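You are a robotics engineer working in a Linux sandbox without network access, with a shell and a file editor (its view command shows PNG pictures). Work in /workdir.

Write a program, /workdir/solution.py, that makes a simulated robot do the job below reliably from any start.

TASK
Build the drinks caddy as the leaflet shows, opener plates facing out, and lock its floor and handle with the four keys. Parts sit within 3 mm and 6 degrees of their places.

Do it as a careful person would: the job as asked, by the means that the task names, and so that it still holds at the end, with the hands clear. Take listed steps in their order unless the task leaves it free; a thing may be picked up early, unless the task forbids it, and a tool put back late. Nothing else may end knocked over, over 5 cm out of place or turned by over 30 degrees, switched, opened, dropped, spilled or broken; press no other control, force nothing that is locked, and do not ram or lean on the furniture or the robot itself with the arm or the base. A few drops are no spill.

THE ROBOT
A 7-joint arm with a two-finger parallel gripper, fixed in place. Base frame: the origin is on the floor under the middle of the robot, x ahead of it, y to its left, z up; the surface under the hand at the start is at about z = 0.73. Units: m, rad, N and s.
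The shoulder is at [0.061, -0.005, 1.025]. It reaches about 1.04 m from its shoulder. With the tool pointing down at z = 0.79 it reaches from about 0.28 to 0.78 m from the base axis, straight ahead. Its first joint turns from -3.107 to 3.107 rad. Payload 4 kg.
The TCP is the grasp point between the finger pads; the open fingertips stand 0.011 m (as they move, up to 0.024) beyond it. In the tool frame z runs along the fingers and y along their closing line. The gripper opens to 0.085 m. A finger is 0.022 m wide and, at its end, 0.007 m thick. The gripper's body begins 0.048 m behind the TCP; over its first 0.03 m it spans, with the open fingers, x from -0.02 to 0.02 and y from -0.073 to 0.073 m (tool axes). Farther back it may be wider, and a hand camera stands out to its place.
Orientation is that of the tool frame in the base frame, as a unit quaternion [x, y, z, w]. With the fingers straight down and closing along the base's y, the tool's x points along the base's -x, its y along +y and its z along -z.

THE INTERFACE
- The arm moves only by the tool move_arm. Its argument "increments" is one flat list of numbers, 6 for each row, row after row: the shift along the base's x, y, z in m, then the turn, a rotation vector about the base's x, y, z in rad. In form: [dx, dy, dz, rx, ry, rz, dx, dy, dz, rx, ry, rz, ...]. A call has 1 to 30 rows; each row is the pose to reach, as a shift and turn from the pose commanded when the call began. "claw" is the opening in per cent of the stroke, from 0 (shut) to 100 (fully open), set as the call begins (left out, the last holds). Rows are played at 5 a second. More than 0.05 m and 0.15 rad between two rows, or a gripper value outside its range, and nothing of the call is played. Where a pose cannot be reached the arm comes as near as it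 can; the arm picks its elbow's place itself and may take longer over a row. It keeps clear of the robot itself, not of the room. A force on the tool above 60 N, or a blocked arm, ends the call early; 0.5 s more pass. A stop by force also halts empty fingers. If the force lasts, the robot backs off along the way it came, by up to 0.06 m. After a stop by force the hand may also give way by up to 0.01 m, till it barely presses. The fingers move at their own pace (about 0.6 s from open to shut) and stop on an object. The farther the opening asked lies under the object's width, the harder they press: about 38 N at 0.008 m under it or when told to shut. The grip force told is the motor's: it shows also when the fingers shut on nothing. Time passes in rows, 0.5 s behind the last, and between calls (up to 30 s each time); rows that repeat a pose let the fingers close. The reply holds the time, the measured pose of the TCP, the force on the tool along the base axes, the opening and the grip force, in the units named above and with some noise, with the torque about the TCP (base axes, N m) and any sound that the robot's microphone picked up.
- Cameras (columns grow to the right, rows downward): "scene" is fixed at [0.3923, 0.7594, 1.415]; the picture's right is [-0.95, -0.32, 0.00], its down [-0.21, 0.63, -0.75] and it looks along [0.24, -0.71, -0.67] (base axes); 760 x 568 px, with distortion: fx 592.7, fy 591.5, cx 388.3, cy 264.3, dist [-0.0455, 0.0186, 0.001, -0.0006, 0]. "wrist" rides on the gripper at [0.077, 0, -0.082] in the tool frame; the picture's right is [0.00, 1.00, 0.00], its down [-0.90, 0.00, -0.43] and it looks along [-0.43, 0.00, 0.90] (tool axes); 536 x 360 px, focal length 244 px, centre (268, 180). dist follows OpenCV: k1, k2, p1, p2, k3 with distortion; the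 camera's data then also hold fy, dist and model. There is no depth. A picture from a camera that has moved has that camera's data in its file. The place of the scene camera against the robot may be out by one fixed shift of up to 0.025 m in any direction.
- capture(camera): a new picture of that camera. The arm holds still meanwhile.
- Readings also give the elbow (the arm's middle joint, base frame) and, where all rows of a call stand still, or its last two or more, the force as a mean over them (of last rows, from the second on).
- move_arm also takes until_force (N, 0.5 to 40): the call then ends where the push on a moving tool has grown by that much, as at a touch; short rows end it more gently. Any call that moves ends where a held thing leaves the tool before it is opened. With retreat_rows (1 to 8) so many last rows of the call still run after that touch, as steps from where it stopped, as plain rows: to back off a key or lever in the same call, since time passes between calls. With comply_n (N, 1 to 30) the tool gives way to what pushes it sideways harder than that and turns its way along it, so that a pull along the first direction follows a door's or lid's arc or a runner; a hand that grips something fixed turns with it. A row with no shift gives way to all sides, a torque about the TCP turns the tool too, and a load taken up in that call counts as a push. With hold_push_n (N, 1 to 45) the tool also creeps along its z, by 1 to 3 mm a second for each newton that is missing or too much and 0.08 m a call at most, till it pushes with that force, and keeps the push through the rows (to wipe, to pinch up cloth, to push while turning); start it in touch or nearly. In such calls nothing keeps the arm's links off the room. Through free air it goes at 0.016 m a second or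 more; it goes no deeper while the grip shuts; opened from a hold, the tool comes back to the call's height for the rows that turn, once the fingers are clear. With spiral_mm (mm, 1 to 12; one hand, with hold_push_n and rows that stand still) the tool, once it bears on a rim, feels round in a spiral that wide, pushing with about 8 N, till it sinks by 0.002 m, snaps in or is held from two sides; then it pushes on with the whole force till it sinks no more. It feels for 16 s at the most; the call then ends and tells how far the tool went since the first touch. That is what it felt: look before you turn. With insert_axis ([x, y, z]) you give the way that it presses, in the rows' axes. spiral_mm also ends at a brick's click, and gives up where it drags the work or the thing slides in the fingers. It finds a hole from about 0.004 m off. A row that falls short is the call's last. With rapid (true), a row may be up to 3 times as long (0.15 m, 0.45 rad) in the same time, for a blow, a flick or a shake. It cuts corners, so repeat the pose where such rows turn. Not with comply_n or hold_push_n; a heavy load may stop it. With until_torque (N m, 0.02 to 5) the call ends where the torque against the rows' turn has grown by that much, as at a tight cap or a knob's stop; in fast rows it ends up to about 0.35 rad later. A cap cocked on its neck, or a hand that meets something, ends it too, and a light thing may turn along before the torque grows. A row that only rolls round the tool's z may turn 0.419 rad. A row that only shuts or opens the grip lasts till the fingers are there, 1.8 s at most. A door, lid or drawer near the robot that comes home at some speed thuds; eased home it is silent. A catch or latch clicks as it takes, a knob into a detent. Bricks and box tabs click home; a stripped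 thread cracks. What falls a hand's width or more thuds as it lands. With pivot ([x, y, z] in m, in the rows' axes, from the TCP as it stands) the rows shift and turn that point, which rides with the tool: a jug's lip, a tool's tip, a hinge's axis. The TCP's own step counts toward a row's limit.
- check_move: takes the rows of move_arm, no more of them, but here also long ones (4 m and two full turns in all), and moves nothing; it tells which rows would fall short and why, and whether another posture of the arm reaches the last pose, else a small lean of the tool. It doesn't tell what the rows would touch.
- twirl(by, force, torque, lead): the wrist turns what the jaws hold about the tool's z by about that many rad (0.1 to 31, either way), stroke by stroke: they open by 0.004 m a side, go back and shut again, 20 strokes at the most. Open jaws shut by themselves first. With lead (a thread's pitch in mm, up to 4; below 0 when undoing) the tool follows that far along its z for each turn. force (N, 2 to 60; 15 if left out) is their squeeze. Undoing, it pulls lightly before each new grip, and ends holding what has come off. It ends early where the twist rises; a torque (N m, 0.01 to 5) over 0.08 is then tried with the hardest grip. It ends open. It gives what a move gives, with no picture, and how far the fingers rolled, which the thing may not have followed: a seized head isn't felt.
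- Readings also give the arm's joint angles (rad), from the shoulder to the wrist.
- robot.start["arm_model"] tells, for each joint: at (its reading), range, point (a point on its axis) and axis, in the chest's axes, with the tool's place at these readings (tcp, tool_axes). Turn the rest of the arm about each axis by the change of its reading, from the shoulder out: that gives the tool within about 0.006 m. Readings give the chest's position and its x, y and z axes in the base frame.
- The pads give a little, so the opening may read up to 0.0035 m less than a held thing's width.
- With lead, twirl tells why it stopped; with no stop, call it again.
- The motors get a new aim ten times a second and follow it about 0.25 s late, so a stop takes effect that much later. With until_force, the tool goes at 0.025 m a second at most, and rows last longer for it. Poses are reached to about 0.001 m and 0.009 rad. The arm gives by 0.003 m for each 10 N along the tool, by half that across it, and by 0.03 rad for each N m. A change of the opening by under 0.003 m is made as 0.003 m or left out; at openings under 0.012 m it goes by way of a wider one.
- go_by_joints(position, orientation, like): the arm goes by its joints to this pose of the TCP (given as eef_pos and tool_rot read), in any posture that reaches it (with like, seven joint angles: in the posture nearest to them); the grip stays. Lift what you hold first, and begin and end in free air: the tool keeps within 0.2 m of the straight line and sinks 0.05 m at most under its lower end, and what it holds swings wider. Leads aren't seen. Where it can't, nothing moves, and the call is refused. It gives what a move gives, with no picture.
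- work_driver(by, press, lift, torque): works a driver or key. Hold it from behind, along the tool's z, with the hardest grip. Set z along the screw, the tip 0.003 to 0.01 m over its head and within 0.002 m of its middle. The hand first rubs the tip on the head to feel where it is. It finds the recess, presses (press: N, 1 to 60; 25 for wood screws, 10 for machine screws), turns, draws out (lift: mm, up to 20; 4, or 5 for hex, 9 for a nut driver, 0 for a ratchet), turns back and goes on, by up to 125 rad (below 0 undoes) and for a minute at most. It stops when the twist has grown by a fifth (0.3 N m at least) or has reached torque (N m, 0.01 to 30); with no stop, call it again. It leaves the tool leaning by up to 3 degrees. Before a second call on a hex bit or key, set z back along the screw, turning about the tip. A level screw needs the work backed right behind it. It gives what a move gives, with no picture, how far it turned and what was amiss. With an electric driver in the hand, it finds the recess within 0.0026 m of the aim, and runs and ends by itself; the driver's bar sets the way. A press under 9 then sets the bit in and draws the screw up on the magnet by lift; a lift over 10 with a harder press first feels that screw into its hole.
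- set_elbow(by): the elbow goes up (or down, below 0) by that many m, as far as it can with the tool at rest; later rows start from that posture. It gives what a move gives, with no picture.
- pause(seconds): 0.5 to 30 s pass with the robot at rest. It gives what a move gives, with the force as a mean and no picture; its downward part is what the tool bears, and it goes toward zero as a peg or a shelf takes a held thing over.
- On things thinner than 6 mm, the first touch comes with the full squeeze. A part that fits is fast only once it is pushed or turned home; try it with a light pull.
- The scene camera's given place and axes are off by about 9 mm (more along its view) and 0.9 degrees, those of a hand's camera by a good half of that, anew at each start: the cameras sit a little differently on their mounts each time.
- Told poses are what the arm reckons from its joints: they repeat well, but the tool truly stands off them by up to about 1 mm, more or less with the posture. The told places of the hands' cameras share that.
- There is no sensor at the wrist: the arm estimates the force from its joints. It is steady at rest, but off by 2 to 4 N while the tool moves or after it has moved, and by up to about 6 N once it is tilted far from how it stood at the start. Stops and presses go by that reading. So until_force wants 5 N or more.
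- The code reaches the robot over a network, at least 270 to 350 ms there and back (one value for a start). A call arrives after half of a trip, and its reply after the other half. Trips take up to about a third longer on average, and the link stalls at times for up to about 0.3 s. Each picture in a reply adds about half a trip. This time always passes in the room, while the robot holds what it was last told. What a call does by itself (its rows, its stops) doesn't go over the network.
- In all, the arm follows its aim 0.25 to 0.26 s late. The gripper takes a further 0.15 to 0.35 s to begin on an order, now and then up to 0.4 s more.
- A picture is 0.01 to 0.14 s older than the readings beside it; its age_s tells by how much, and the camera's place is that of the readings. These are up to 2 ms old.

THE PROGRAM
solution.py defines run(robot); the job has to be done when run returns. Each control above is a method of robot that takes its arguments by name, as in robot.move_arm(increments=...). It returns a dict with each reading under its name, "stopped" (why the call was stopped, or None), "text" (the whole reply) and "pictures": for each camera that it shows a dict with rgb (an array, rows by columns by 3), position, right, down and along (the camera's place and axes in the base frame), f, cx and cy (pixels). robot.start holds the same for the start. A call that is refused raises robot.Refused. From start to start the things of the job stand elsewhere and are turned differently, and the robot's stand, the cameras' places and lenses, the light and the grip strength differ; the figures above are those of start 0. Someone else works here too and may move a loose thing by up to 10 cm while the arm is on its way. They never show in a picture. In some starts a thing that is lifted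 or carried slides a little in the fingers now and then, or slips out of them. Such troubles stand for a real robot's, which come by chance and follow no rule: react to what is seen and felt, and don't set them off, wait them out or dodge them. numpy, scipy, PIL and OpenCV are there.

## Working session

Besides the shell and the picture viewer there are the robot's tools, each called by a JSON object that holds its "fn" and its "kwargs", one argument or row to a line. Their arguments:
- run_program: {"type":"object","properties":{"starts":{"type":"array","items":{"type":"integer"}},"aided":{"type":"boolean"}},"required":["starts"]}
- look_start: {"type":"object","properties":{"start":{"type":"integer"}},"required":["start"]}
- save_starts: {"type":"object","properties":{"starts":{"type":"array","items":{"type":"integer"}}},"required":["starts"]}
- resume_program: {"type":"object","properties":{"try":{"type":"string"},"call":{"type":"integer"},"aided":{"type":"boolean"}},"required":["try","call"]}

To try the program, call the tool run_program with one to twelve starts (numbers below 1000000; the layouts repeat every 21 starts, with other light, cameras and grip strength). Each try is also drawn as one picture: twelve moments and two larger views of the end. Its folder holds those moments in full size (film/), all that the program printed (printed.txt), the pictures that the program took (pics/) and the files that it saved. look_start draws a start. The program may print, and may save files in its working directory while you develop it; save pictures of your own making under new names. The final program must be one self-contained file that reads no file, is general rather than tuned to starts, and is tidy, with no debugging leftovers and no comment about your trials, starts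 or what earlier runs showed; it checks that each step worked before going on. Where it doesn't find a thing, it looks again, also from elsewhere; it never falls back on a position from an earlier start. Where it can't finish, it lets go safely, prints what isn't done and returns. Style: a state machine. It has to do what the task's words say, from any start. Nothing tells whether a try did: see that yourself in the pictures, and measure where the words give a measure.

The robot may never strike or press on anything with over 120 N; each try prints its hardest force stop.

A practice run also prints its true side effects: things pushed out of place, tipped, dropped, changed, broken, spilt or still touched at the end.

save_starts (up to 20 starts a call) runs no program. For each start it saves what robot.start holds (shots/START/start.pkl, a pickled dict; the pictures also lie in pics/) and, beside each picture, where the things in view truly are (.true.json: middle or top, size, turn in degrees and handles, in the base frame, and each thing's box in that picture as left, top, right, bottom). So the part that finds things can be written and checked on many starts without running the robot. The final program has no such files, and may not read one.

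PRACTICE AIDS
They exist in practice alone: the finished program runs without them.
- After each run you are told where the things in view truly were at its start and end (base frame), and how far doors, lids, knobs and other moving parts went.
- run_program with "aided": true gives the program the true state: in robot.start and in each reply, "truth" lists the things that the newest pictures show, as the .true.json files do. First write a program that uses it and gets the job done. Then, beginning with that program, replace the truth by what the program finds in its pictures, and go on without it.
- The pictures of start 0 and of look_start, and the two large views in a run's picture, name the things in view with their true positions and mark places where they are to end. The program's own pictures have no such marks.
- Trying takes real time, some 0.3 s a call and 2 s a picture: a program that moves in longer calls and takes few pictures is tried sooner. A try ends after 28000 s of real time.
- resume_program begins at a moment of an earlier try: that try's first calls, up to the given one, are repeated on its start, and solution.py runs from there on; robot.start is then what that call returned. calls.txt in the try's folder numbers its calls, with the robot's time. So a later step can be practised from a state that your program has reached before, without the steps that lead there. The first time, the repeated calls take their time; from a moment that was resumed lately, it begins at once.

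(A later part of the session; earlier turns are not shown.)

```bash
cd /workdir && cat src/f_job.py
```

```text
# ---------------------------------------------------------------- the job

# Tours of the camera: its spots over the table, and the tool's tilt.
TOURS = [([(0.66, -0.17), (0.48, -0.17), (0.62, -0.01), (0.66, 0.15), (0.48, 0.15), (0.46, 0.47), (0.62, 0.45)], 25.5),
         ([(0.55, 0.58), (0.53, 0.32), (0.55, 0.0), (0.55, -0.32), (0.7, -0.25), (0.68, 0.0), (0.64, 0.3)], 0),
         ([(0.62, -0.3), (0.58, -0.05), (0.73, 0.0), (0.7, 0.28), (0.56, 0.28), (0.5, 0.58)], 25.5)]
UPRIGHT_ARM = (0.48, 0.15)
SURVEY_OPENING = 30
UP = np.array([0.0, 0.0, 1.0])
LEADS = {"end": [(0, 0, 18)], "side": [(0, -75, 0), (0, 75, 0)], "cross divider": [(0, -72, 0), (0, 72, 0)],
         "handle": [(112, 0, 9)]}
NUDGES = [(0, 0), (0, 0), (-1.2, 0), (1.2, 0), (0, 1.2), (0, -1.2)]
# What one step of the leaflet may take before the job is given up.
MOST_SETBACKS, MOST_STATES = 9, 200


def overhead(x, y, height=1.15, bearing=0.0, tilt=25.5):
    """The tool's pose that puts the camera at a point; with the usual tilt it looks straight down."""
    rotation = (spin(z=bearing) @ spin(y=-tilt))[:3, :3] @ DOWN
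    return pose(np.array([x, y, height]) - rotation @ CAMERA_MOUNT[:3, 3], rotation)


class Job:
    """The state machine: each state does its work and returns the next one."""

    def __init__(self, robot):
        self.arm, self.bench = Arm(robot), Bench()
        self.errand, self.hold = None, None
        self.exit, self.tries, self.shifts = [], 0, 0
        self.views, self.searches, self.calibrated = [], 0, False
        self.last_trouble = "the job takes too long"

    # ------------------------------------------------------------ helpers

    def way(self):
        return [self.bench.seated(self.errand.seat, place) for place in self.errand.seat.way]

    def tool_for(self, place):
        return place @ inv(self.hold)

    def leads(self):
        """The points of the held part that enter first, in the tool's frame."""
        return apply(self.hold, np.array(LEADS.get(self.errand.part.kind, [(0, 0, 0)])) * MM)

    def pads(self):
        """The middle of the finger pads, in the tool's frame."""
        return shift(z=finger_swing(self.errand.grip.width)[1] - 10)

    def present_grip(self):
        grip = copy(self.errand.grip)
        grip.tool = inv(self.hold)
        return grip

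    def retry(self, reason):
        self.tries += 1
        print("!! retry", reason)
        if self.tries >= len(NUDGES):
            raise Trouble(reason)

    def held(self):
        return [self.errand.part] if self.hold is not None else []

    def bodies(self, opening):
        """The hand, at `opening` if it is empty, and what it holds."""
        hand = bare_hand(round(self.arm.opening if self.held() else opening))
        return [hand] + [Solids([Thing(t.kind, self.hold)]) for t in self.held()]

    def route(self, target, opening=None):
        held = self.held()
        space = Space(self.bench.others(*held), [t for t in self.bench.built if t not in held])
        return space.route(self.bodies(opening), self.arm.tool, target, sum(40 if t.kind == "end" else 25 for t in held))

    def follow(self, corners, opening=None):
        """Goes through the corners of a route, with the held part or with the fingers at `opening`."""
        self.exit = []
        for corner in corners:
            if max(apart(self.arm.tool, corner)) > 1:
                self.exit = [self.arm.tool]
                self.arm.move(corner, 0.045 if self.hold is None else 0.03)
                self.exit = []
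            if self.hold is not None:
                self.check_hold()
            elif abs(self.arm.opening - opening) > 2:
                self.arm.set_opening(opening)

    def bring(self, place):
        """Carries the held part to a place, and looks at it before the way down."""
        self.follow(self.route(self.tool_for(place))[:-1])
        self.refit_hold(self.arm.look())
        self.follow(self.route(self.tool_for(place)))

    def hover(self, tool):
        """Goes to a pose, or as far above it as the hand and what it holds need."""
        space, bodies = Space(self.bench.others(*self.held())), self.bodies(SURVEY_OPENING)
        for height in range(0, 200, 20):
            target = drawn_in(raised(tool, height))
            if min(space.gap(solids, target) for solids in bodies) >= Space.FAR:
                break
        self.follow(self.route(target, SURVEY_OPENING), SURVEY_OPENING)

    def unwind(self):
        """Sets a wound-up arm right; that is a short way where its upper arm stands upright."""
        if self.arm.is_wound():
            self.hover(overhead(*UPRIGHT_ARM))
            self.arm.raise_elbow()
            with suppress(self.arm.robot.Refused):
                self.arm.swing_to(self.arm.aim)

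    def look_from(self, tool):
        self.unwind()
        self.hover(tool)
        return self.arm.look([Thing(t.kind, self.hold) for t in self.held()])

    def look_over(self, spots, height=1.15, bearing=0, tilt=25.5):
        """Adds pictures from above some spots; a spot that the arm cannot get to is left out."""
        for x, y in spots:
            try:
                self.views.append(self.look_from(overhead(x, y, height, bearing, tilt)))
            except Trouble:
                if np.linalg.norm(self.arm.force) > 15 or (self.hold is not None and not self.holding()):
                    raise

    def holding(self):
        return -4.5 < self.arm.opening - self.errand.grip.width < 2.5

    def check_hold(self):
        self.errand.part.place = self.arm.tool @ self.hold
        if not self.holding():
            raise Trouble(f"the {self.errand.part.kind} is not in the fingers")

    def close(self):
        """Grasps the part; the fingers centre it, and leave it as it stood between them otherwise."""
        grip = self.errand.grip
        resting = inv(self.arm.tool) @ self.errand.part.place
        self.arm.set_opening(0)
        self.hold = from_step(to_step(resting @ grip.tool) * (1, 0, 1, 0, 1, 0)) @ inv(grip.tool)
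        self.check_hold()

    def let_go(self):
        """Opens the fingers a little. Their way out is up, or straight back if one is over the other."""
        grip, aim = self.errand.grip, self.arm.aim
        self.arm.set_opening(grip.loose)
        self.hold = None
        self.exit = [aim @ shift(z=-grip.approach) if abs(aim[2, 1]) > 0.5 else raised(aim, grip.approach)]

    def withdraw(self, back=None):
        """Opens the fingers and takes them off the part."""
        if self.hold is not None:
            self.let_go()
        self.exit = self.exit if back is None else [back]
        self.arm.move(self.exit[0], 0.012)
        self.exit = []

    def touch_down(self, level=TABLE):
        """Lowers the held part onto the table, which levels it, and opens the fingers a little."""
        part = self.errand.part
        self.exit = [self.arm.aim]
        if not self.arm.feel(-UP, [HOVER - 4, HOVER + 44], [4, 0.6], 7):
            raise Trouble(f"the {part.kind} does not meet the table")
        self.check_hold()
        if Solids([part]).cloud[:, 2].min() > level + 9 * MM:
            raise Trouble(f"the {part.kind} meets something above the table")
        self.let_go()
        part.place = settled(part, level)

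    def regrip(self, view):
        """Takes the part anew where it stands between the fingers."""
        part, grip = self.errand.part, self.errand.grip
        self.refit(view, [part])
        if max(apart(self.arm.tool, part.place @ grip.tool)) > 3:
            self.arm.move(part.place @ grip.tool, 0.008)
        self.close()

    def slide(self, places, pace):
        """Slides the held part over the table through some places, `pace` millimetres at a time."""
        places = [levelled(p) for p in [self.errand.part.place] + places]
        tool = inv(places[0]) @ raised(self.arm.aim, 0.2)
        if not self.arm.play([p @ tool for a, b in zip(places, places[1:]) for p in between(a, b, pace * MM, 0.7 * pace * DEG)]):
            raise Trouble(f"the {self.errand.part.kind} does not slide")
        self.check_hold()

    def refit(self, view, things, shifts=(0,), yaws=(0,)):
        """Corrects the place of things that move as one; they may have slid by `shifts` along their x, or turned."""
        fit = fit_on_table([view], things, self.bench.others(*things), [(x, 0, 0, 0, 0, yaw) for x in shifts for yaw in yaws])
        if fit.score < 0.55:
            raise Trouble(f"the {things[0].kind} is not where it was")
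        fit.adopt()
        return fit

    def refit_caddy(self, view, shifts=(0,)):
        return self.refit(view, [t for t in self.bench.built if t is not self.errand.part], shifts)

    def between_pads(self, hold):
        """Whether the pads would still have the part, if it sat so in the hand."""
        points = apply(inv(self.pads()) @ hold, body(self.errand.part.kind).cloud) / MM
        return ((np.abs(points[:, 0]) < 13) & (points[:, 2] < 8)).any()

    def refit_hold(self, view):
        """The part is taken to sit as it did, unless the picture shows that it has slid between the pads.

        A key slides straight down; a board that is held off its middle also tips toward its heavy end."""
        part = self.errand.part
        part.place = view.tool @ self.hold
        others, tips = Solids(self.bench.others(part)), part.kind != "key"
        down = view.tool[:3, :3].T @ -UP
        frame = view.tool @ self.pads() @ spin(y=np.arctan2(down[0], down[2]) / DEG)
        fit = Fit([view], [part], others, frame, [0.1, 0.15, 0.1, 0.1, 0.08, 0.1])
        seeds = [(0, 0)]
        if fit.score < 0.7:
            seeds += [(z, angle) for z in range(-8, 41, 8) for angle in (range(-30, 31, 10) if tips else [0])]
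        prior, search = [0.8, 0.15, 4, 0.1, 4 if tips else 0.08, 0.1], {0: 2, 2: 5, 4: 6} if tips else {0: 2.5, 2: 5}
        fits = [Fit([view], [part], others, frame, prior, search, (0, 0, z, 0, angle, 0)) for z, angle in seeds]
        slid = max([fit] + [f for f in fits if self.between_pads(inv(view.tool) @ f.move @ part.place)],
                   key=lambda f: f.score - np.abs(f.offset) @ (0.002, 0, 0.001, 0, 0.004, 0))
        print("    slid?", round(fit.score, 2), round(slid.score, 2), slid.offset)
        if slid.score > fit.score + (0.05 if slid.offset[4] > 3 else 0.15) and (tips or abs(slid.offset[2]) > 2):
            fit = slid
        part.place = frame @ from_step(fit.offset * Fit.UNIT * (tips, 1, 1, 1, 1, 1)) @ inv(frame) @ part.place
        self.hold = inv(view.tool) @ part.place
        return fit

    def refit_hole(self, view, shifts):
        """Places the caddy by the end that the handle is to pass; returns how far (mm) that end's hole leans away."""
        seat, part = self.errand.seat, self.errand.part
        run = self.bench.frame @ seat.mirror
        ends = sorted(self.bench.fitted("end"), key=lambda t: (inv(run) @ t.place)[0, 3])
        end = ends[seat.manner == "push"]
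        foot = pose(end.place[:3, 3], run[:3, :3])
        fit = max((Fit([view], [end], Solids(self.bench.others(end)), foot, [2, 2, 0.3, 0.05, 3, 1.5], search, (x, 0, 0, 0, 0, 0))
                   for x in shifts for search in (None, {0: 5, 1: 3, 4: 5})), key=lambda f: f.score - 0.003 * abs(f.offset[0]))
        print("    hole", round(fit.score, 2), fit.count, fit.offset)
        if fit.score < 0.5:
            raise Trouble("the caddy is not where it was")
        move = foot @ from_step(fit.offset * Fit.UNIT * (1, 1, 0, 0, 0, 1)) @ inv(foot)
        for thing in self.bench.built:
            if thing is not part:
                thing.place = move @ thing.place
        return (SILL + 9) * np.sin(fit.offset[4] * DEG)

    def sight_hole(self, shifts=(0,)):
        """Measures the caddy while the handle is in it, where the handle keeps its place in the fingers."""
        view = self.arm.look()
        self.check_hold()
        return self.refit_hole(view, shifts)

    def sight(self):
        """Measures the held part and its seat in one picture."""
        if self.errand.seat.manner == "push":
            return self.sight_hole()
        view = self.arm.look()
        self.refit_hold(view)
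        if self.errand.part.kind == "handle":
            return self.refit_hole(view, (0,))
        self.refit_caddy(view)
        riders = self.bench.riders()
        if riders:
            fit = Fit([view], riders, Solids(self.bench.others(*riders)), self.bench.frame, [3, 0.2, 0.2, 0.03, 0.03, 0.03], {0: 5})
            print("    riders", round(fit.score, 2), fit.count, fit.offset)
            if fit.score > 0.65:
                fit.adopt()

    def shortfall(self, away=0.0):
        """How far (mm) the handle still has to go through a hole that leans away."""
        return -(inv(self.way()[-1]) @ self.errand.part.place)[0, 3] / MM + away

    def advance(self, rows, origin, force):
        """Takes the tool from `origin` through some rows of the part's way in; returns False if it was stopped."""
        frame = self.way()[-2]
        steps = [shift(depth, a, b) if self.errand.part.kind == "handle" else shift(a, b, -depth) @ spin(x=pitch)
                 for depth, a, b, pitch in rows]
        free = self.arm.play([frame @ step @ inv(frame) @ origin for step in steps], until_force=force)
        self.check_hold()
        return free

    def hold_serves(self):
        """Whether the part can be put in as it sits in the fingers."""
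        part, grip = self.errand.part, self.errand.grip
        slip = np.abs(to_step(inv(self.pads()) @ self.hold @ grip.tool @ self.pads())) / Fit.UNIT
        space = Space(self.bench.others(part), [t for t in self.bench.built if t is not part])
        return slip.max() < (3 if part.kind == "key" else 7) and put_margin(space, part.kind, self.way(), self.present_grip()) > 2

    def is_seated(self, view):
        """Whether a picture shows the part at home; if it shows it a little off, the part's place is taken from it."""
        part, seat = self.errand.part, self.errand.seat
        with suppress(Trouble):
            self.refit_caddy(view)
        part.place = self.bench.seated(seat, seat.home)
        others = Solids(self.bench.others(part))
        snug = Fit([view], [part], others, part.place, [0.7, 0.7, 0.5, 0.3, 0.3, 0.3])
        free = max((Fit([view], [part], others, part.place, [2, 2, 3, 1, 1, 1], {0: 5, 1: 5, 2: 8}, (0, 0, z, 0, 0, 0))
                    for z in (0, 12, 24)), key=lambda fit: fit.score - 0.002 * abs(fit.offset[2]))
        print("    seated", round(snug.score, 2), round(free.score, 2), free.count, free.offset.round(1))
        if snug.score > max(0.65, free.score - 0.15) or (free.score > 0.65 and np.abs(free.offset[:3]).max() < 5):
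            return True
        if free.score > 0.65:
            part.place = free.moved()[0].place
        return False

    def is_wedged(self, view):
        """Whether a picture shows a side that rides on the lip of a groove."""
        part = self.errand.part
        side = Fit([view], [part], Solids(self.bench.others(part)), part.place, [2, 2, 0.5, 0.3, 1, 1.5], {0: 4, 5: 3})
< truncated lines 305-340 >
...       for bearing, tilt in ((70, 20), (-70, 10)):
            self.look_over([floor.place[:2, 3] - (0.03, 0)], 1.12, bearing, tilt)
        if calibrate(self.views, floor, []) < 0.6:
            self.arm.lens.mount, self.arm.lens.zoom = np.eye(4), 1.0
            raise Trouble("the floor is not clearly to be seen")
        self.bench.things, self.bench.built = [floor], [floor]
        return self.list_things

    def list_things(self):
        """Finds every part; one that has fallen or was moved is looked at again from near by."""
        bench, held = self.bench, self.held()
        doubtful = [t for t in take_stock(bench, self.views, held) if self.calibrated or is_fallen(t)]
        for thing in doubtful:
            for bearing in (-50, 50):
                self.look_over([thing.place[:2, 3] - 0.04 * turn([0, 0, bearing * DEG])[:2, 0]], 0.95, bearing, 15)
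        if doubtful:
            bench.things = bench.others(*doubtful)
            take_stock(bench, self.views, held)
        if not self.calibrated:
            self.look_over([bench.frame[:2, 3] + (0.03, 0)], 0.95, 0, 10)
            calibrate(self.views, bench.built[0], bench.others(*bench.built))
            centre_fingers(self.views)
            self.calibrated = True
        self.views, self.searches = [], 0
        return self.reseat if held else self.choose

    def choose(self):
        if not self.bench.steps:
            return self.inspect
        if self.bench.steps[0][0].manner == "centre":
            return self.gauge
        self.errand = self.bench.next_errand()
        return self.approach

    def approach(self):
        part, grip, flip = self.errand.part, self.errand.grip, self.errand.flip
        part.place = part.place @ flip
        self.unwind()
        self.follow(self.route(part.place @ grip.start, grip.wide), grip.wide)
        view = self.arm.look()
        if self.errand.seat.manner == "push":
            with suppress(Trouble):
                self.refit_caddy(view)
        self.refit(view, self.bench.built if self.errand.seat.manner == "centre" else [part],
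                   yaws=(0, -10, 10) if part.kind == "key" else (0,))
        self.arm.settle(part.place @ grip.start)
        return self.take

    def take(self):
        part, grip, manner = self.errand.part, self.errand.grip, self.errand.seat.manner
        self.exit, self.tries = [self.arm.aim], 0
        direction = step_between(part.place @ grip.start, part.place @ grip.tool)[:3] / (grip.approach * MM)
        if self.arm.feel(direction, [grip.approach], [5], 12):
            raise Trouble(f"the fingers met something at the {part.kind}")
        way = self.way()
        self.close()
        if manner == "drag":
            self.slide(way[-1:], 5)
            part.place = levelled(part.place)
            return self.leave
        if manner == "slide" and max(apart(part.place, way[-1])) < 36:
            return self.slide_end
        return {"push": self.align, "centre": self.centre_handle}.get(manner, self.lift)

    def lift(self):
        self.arm.move(raised(self.arm.aim, 35), 0.012)
        self.check_hold()
        return self.carry

    def carry(self):
        self.bring(self.way()[0])
        return {"park": self.park, "slide": self.stand_end}.get(self.errand.seat.manner, self.align)

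    def park(self):
        self.refit_hold(self.arm.look())
        self.arm.settle(self.tool_for(self.way()[0]))
        self.touch_down(apply(self.way()[-1], body(self.errand.part.kind).cloud)[:, 2].min())
        self.errand.part.parkings += 1
        return self.leave

    def leave(self):
        """Lets go of a part that stands on the table, and sees that it stays there."""
        self.withdraw()
        self.refit(self.arm.look(), [self.errand.part])
        return self.choose

    def reseat(self):
        """Stands a part that sits badly in the fingers on the table, and takes it anew."""
        if self.errand.seat.manner == "park":
            return self.set_down
        spot = self.bench.resting_spot(self.errand.part, 0, [self.present_grip(), self.errand.grip])
        self.bring(raised(spot, HOVER))
        self.touch_down()
        self.regrip(self.arm.look())
        return self.lift

    def set_down(self):
        """Puts the held part down at the nearest spot with room."""
        part = self.errand.part
        self.bring(raised(self.bench.resting_spot(part, nearest_rest(part)[0], [self.present_grip()]), HOVER))
        self.touch_down()
        return self.leave

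    def stand_end(self):
        """Stands the end on the table before its tenon and takes it anew, so that it is truly upright."""
        self.sight()
        self.arm.settle(self.tool_for(self.way()[0]), self.leads().mean(0))
        self.touch_down()
        view = self.arm.look()
        self.refit_caddy(view)
        self.regrip(view)
        return self.hook_end

    def hook_end(self):
        """Lays one wall of the mortise against the tenon and swings the other wall round its corner."""
        seat, before = self.errand.seat, self.bench.frame
        self.exit = [self.arm.aim, raised(self.arm.aim, 35)]
        moves = [(117, 3.5, 9), (107.3, 3.5, 9), (107.3, -1.5, 9), (105, -2.3, 0), (98, -1.6, -0.7)]
        self.slide([before @ seat.mirror @ end_askew(seat.hand, *move) for move in moves], 1.5)
        self.refit_caddy(self.arm.look(), (0, -10 * seat.mirror[0, 0]))
        if abs((inv(before) @ self.bench.frame)[0, 3]) < 4 * MM:
            return self.slide_end
        self.retry(f"the {seat.name} does not go on its tenon")
        self.slide([self.errand.part.place @ shift(10)], 2)
        return self.hook_end

    def slide_end(self):
        self.slide([self.bench.frame @ self.errand.seat.home @ shift(x) for x in (26, -5)], 3)
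        return self.release

    def align(self):
        self.sight()
        if self.errand.seat.manner != "push" and not self.hold_serves():
            self.retry(f"the {self.errand.part.kind} keeps sliding in the fingers")
            return self.reseat
        a, b = NUDGES[self.tries]
        nudge = shift(0, b, a) if self.errand.part.kind == "handle" else shift(a, b, 0)
        self.exit = [self.arm.aim]
        for _ in range(3):
            target, lead = self.tool_for(self.way()[1] @ nudge), self.leads().mean(0)
            error = np.linalg.norm(apply(target, lead) - apply(self.arm.tool, lead)) / MM
            self.arm.settle(target, lead)
            if error < 2 or self.errand.seat.manner == "drop":
                break
            self.sight()
        return self.enter_hole if self.errand.part.kind == "handle" else self.insert

    def enter_hole(self):
        """Feels for the hole with the handle's tip; an end that leans away shows that the tip is blocked."""
        entry = self.arm.aim
        self.exit = [entry] + self.exit
        before = self.shortfall()
        self.advance(straight(0, 4, 1) + creeping(4, 14, 2.2 if self.tries else 1.5) + creeping(14, 18), entry, 10)
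        depth = before - self.shortfall(self.sight_hole((0, 6, 12))) - 4
        print("    gone", round(depth, 1))
        if depth > 6:
            return self.thread if self.errand.seat.manner == "thread" else self.push_through
        self.retry(f"the {self.errand.seat.name} does not go in")
        self.arm.move(entry, 0.005)
        return self.reseat if self.errand.seat.manner == "thread" and self.tries == 3 else self.align

    def thread(self):
        """Slides the handle nose down, so that it cannot bind, until it balances in the first end."""
        stroke, before = self.shortfall(), self.bench.frame
        while stroke > 2 and apart(before, self.bench.frame)[0] < 25:
            self.advance(straight(0, min(stroke, 25), 2), self.arm.aim, 12)
            stroke = self.shortfall(self.sight_hole((0, 8, 16, 24)))
            print("    short", round(stroke, 1))
            left = self.shortfall()
            self.arm.settle(self.tool_for(self.way()[-1] @ shift(-left)), apply(self.hold, (left * MM, 0, 9 * MM)))
        if stroke > 2:
            raise Trouble("the handle binds in the first end")
        self.arm.move(self.tool_for(raised(self.bench.frame @ self.errand.seat.home, 0.5)), 0.002)
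        return self.release

    def push_through(self):
        self.advance(creeping(0, self.shortfall()), self.arm.aim, 12)
        self.withdraw()
        self.bench.steps.pop(0)
        return self.choose

    def gauge(self):
        """Measures from above how evenly the handle stands out of the ends."""
        bench = self.bench
        view = self.look_from(overhead(*bench.frame[:2, 3], 1.14, heading(bench.frame) / DEG - 90))
        self.refit(view, [t for t in bench.built if t not in bench.riders()], range(-40, 41, 8))
        riders = bench.home_riders()
        self.refit(view, riders, sorted(range(-48, 49, 8), key=abs)[:(13, 5, 1)[len(riders) - 1]])
        offset = (inv(bench.frame) @ bench.fitted("handle")[0].place)[0, 3] / MM
        print("    short", round(offset, 1))
        if abs(offset) < (1.2 if self.shifts < 3 and len(riders) < 3 else 2.5):
            self.shifts = 0
            bench.steps.pop(0)
            return self.choose
        self.shifts += 1
        if self.shifts > 6:
            raise Trouble("the handle does not come to the middle")
        if abs(offset) > 39:
            bench.steps.insert(0, PUSH_SEATS)
        self.errand = bench.next_errand()
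        return self.approach

    def centre_handle(self):
        rows = [(x, y, z + 0.6, 0) for x, y, z, _ in creeping(0, self.shortfall())]
        self.advance(rows + [(rows[-1][0], 0, 0, 0)], self.arm.aim, 12)
        self.withdraw()
        return self.choose

    def insert(self):
        """Goes in slowly, swaying at each mouth, and sees after each that the part has passed it."""
        seat, kind = self.errand.seat, self.errand.part.kind
        start, home = self.way()[-2:]
        length = apart(start, home)[0]
        clear, depth, passed = self.arm.aim, 0.0, True
        self.exit = [clear] + self.exit
        if seat.manner == "press":
            self.advance([(0, -x, 0, 0) for x in range(1, 5)], clear, 15)
        entry = self.arm.aim
        for rows in seat.stages if kind != "key" or self.tries else []:
            passed, depth = self.advance(rows, entry, 15), rows[-1][0]
            if passed and kind != "key" and seat.manner != "drop":
                self.refit_hold(self.arm.look())
                passed = self.entered(depth - 3.5)
            if not passed:
                break
        if passed:
            if seat.manner != "drop":
                rows = straight(0, 10, 1.5) if depth == 0 else []
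                self.advance(rows + straight(max(depth, 10), length - 4, 5) + straight(length - 4, length + 3, 1.5), entry, 15)
            if self.entered(length - (3.5 if kind == "key" else 6.5)):
                return self.release
        self.retry(f"the {seat.name} does not go in")
        self.arm.move(entry, 0.008)
        self.arm.move(clear)
        return self.reseat if self.tries % 3 == (1 if seat.manner == "drop" else 0) else self.align

    def release(self):
        part, seat = self.errand.part, self.errand.seat
        self.withdraw(self.tool_for(self.way()[0]) if part.kind == "key" else None)
        part.place = self.bench.seated(seat, seat.home)
        return self.check

    def check(self):
        """Sees that the part has stayed in its seat, if need be from above too."""
        view = self.arm.look()
        if not self.is_seated(view) and not self.is_seated(self.look_from(overhead(*self.bench.frame[:2, 3], 1.1, 40))):
            raise Trouble(f"the {self.errand.seat.name} is not in its place")
        if self.errand.part.kind == "side" and self.is_wedged(view):
            raise Trouble(f"the {self.errand.seat.name} is not in its grooves")
        if self.errand.part not in self.bench.built:
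            self.bench.built.append(self.errand.part)
        self.bench.steps.pop(0)
        return self.choose

    def inspect(self):
        """Looks at the finished caddy from both ends; the hand stays high above it."""
        bench = self.bench
        self.look_over([apply(bench.frame, (x, 0, 0))[:2] for x in (-0.17, 0.17)], 1.14)
        fits = [Fit(self.views, [t], Solids(bench.others(t)), t.place, [2, 2, 1.5, 1, 1, 2], {0: 3, 1: 3}) for t in bench.built]
        print("    seated", [(round(f.score, 2), f.count) for f in fits])
        amiss = [fit.things[0].kind for fit in fits if fit.count > 20 and fit.score < 0.4]
        print(f"Not sure of the {', '.join(amiss)}." if amiss else "Done: the caddy is built and locked.")

    def recover(self):
        """Backs out into free air, to look the table over again."""
        if self.hold is not None:
            self.arm.set_opening(0)
            if not self.holding():
                self.bench.things = [t for t in self.bench.things if t is not self.errand.part or t in self.bench.built]
                self.let_go()
            elif self.errand.seat.manner == "push":
                self.arm.play(glide(self.arm.aim, self.tool_for(self.way()[0]), 0.004, 0.02), until_force=15)
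                self.errand.part.place = self.arm.tool @ self.hold
                self.let_go()
            elif self.errand.seat.manner in ("centre", "drag") or self.errand.part.place[2, 3] < TABLE + 2 * MM:
                self.let_go()
        exits, self.exit, self.tries = self.exit, [], 0
        for place in exits:
            self.arm.play(glide(self.arm.aim, place, 0.01, 0.05))
        return self.search

    def give_up(self):
        """Puts down what the hand holds, draws back, and tells what is left."""
        for action in (self.recover, self.set_down, self.recover):
            with suppress(Trouble, self.arm.robot.Refused):
                if self.hold is not None or action != self.set_down:
                    action()
        with suppress(Trouble, self.arm.robot.Refused):
            if self.hold is not None:
                self.arm.feel(-UP, [400], [4], 7)
                self.withdraw()
            self.arm.move(drawn_in(raised(self.arm.aim, max(1.04 - self.arm.aim[2, 3], 0) / MM)))
        left = ", ".join(seats[0].name for seats in self.bench.steps if seats[0].manner != "centre")
        print(f"Not done, because {self.last_trouble}. Still to be put in: {left or 'nothing'}.")


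def run(robot):
    job = Job(robot)
    state, steps_left, setbacks, states = job.begin, len(STEPS), 0, 0
    while state and setbacks <= MOST_SETBACKS and states <= MOST_STATES:
        try:
            state = state()
        except Exception as trouble:
            setbacks += 1
            job.last_trouble = trouble
            state = job.recover
        states += 1
        if len(job.bench.steps) < steps_left:
            steps_left, setbacks, states = len(job.bench.steps), 0, 0
    if state:
        job.give_up()
```

```bash
cd /workdir && cat dev/force2.py; cat s.sh; cat d.sh; tail -20 solution.py
```

```text
# ---- practice only: call a seated side wedged once
_w=Job.is_wedged
def _wedged(self,view):
    import random
    r=_w(self,view); g=random.Random(repr(self.arm.robot.start['joint angles'])+self.errand.seat.name)
    if not getattr(self,'faked',0) and g.random()<0.15: self.faked=1; print('!! FAKED wedge'); return True
    return r
Job.is_wedged=_wedged
#!/bin/bash
# s.sh run : short story of each try
for d in /workdir/runs/$1*; do echo "--- $(basename $d): $(grep -E "^==|!!|^Not|^Done|^>>" $d/dbg.txt | sed 's/: [a-z ]* at \[.*/;/; s/^== //; s/.s spot on the table/-park/; s/left /L/; s/right /R/; s/floor key/fk/; s/handle key/hk/; s/ divider//; s/trouble in //; s/ the / /g; s/handle.s first end/h1/; s/handle.s middle/hm/' | uniq -c | sed 's/^ *1 //' | tr -s ' ' | tr '\n' ' ' | cut -c1-${2:-700})"; done
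#!/bin/bash
# d.sh run pattern lines-after [lines-before]
grep -B${4:-0} -A${3:-30} -m1 -- "$2" /workdir/runs/$1/dbg.txt | tr -s ' ' | sed 's/\[ /[/g; s/ \]/]/g; s/ -\?0\. / 0 /g; s/ -\?0\. / 0 /g; s/ R\[[^]]*\]//; s/ el[0-9.]* q\[[^]]*\]//; s/ el[0-9.]*//; s/stopped in row/stop/; s/ the force on the tool.*/ force/; s/ move / m/; s/^ //' | ( [ -n "$T" ] && cat || sed 's/ T\[[^]]*\]//' ) | sed -E 's/([0-9]\.[0-9])[0-9]( |\])/\1\2/g' | cut -c1-${W:-170}
for _n in STATES: _state(_n)
_run=run
def run(robot):
    t0=time.process_time()
    try: _run(Spy(robot))
    except SystemExit: pass
    except Exception: _print(traceback.format_exc()[-600:]); print(traceback.format_exc())
    finally:
        for x in LOG: x['picture']=dict(x['picture'],rgb=cv2.imencode('.png',x['picture']['rgb'])[1])
        pickle.dump(LOG,open('log.pkl','wb')); print('cpu',round(time.process_time()-t0))
        _print(''.join(l for l in open('dbg.txt') if l.startswith(('Not','Done','>>')))[-500:])

# ---- practice only: call a seated side wedged once
_w=Job.is_wedged
def _wedged(self,view):
    import random
    r=_w(self,view); g=random.Random(repr(self.arm.robot.start['joint angles'])+self.errand.seat.name)
    if not getattr(self,'faked',0) and g.random()<0.15: self.faked=1; print('!! FAKED wedge'); return True
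    return r
Job.is_wedged=_wedged
```

```bash
cd /workdir && sed -n 298,345p src/f_job.py
```

```text
            part.place = free.moved()[0].place
        return False

    def is_wedged(self, view):
        """Whether a picture shows a side that rides on the lip of a groove."""
        part = self.errand.part
        side = Fit([view], [part], Solids(self.bench.others(part)), part.place, [2, 2, 0.5, 0.3, 1, 1.5], {0: 4, 5: 3})
        for end in self.bench.fitted("end"):
            groove = Thing("groove", end.place @ shift(0, np.copysign(72, (inv(end.place) @ part.place)[1, 3]), 100))
            fit = Fit([view], [groove], Solids(self.bench.others(part, end)), groove.place, [3, 3, 0.3, 0.1, 0.1, 1], {0: 7, 1: 4})
            corners = apply(inv(fit.move @ groove.place) @ side.move @ part.place, np.array([(0, 75, 72), (0, -75, 72)]) * MM) / MM
            depth, aside, _ = min(corners, key=np.linalg.norm) + (9, 0, 0)
            print("    groove", round(side.score, 2), round(fit.score, 2), round(depth, 1), round(aside, 1))
            if min(side.score, fit.score) > 0.7 and depth < 1.5 and abs(aside) > 1.5:
                return True
        return False

    def entered(self, depth):
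        """Whether the held part's leading points have come that far along their way in."""
        start, home = self.way()[-2:]
        run = (home[:3, 3] - start[:3, 3]) / np.linalg.norm(home[:3, 3] - start[:3, 3])
        gone = (apply(self.arm.tool, self.leads()) - apply(self.tool_for(start), self.leads())) @ run / MM
        print("    gone", gone, "of", round(depth, 1))
        return gone.min() > depth

    # ------------------------------------------------------------ states

    def begin(self):
        self.arm.move(raised(self.arm.tool, max(1.04 - self.arm.tool[2, 3], 0) / MM))
        self.arm.swing_to(overhead(*TOURS[0][0][0]))
        return self.search

    def search(self):
        """Looks the table over, from other spots each time that something stays unseen."""
        spots, tilt = TOURS[self.searches % len(TOURS)]
        self.look_over(spots, tilt=tilt)
        self.searches += 1
        return self.list_things if self.bench.built else self.meet_floor

    def meet_floor(self):
        """Finds the floor, and calibrates the hand camera on it."""
        floor = find_floor(self.views)
        for bearing, tilt in ((70, 20), (-70, 10)):
            self.look_over([floor.place[:2, 3] - (0.03, 0)], 1.12, bearing, tilt)
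        if calibrate(self.views, floor, []) < 0.6:
            self.arm.lens.mount, self.arm.lens.zoom = np.eye(4), 1.0
            raise Trouble("the floor is not clearly to be seen")
        self.bench.things, self.bench.built = [floor], [floor]
```

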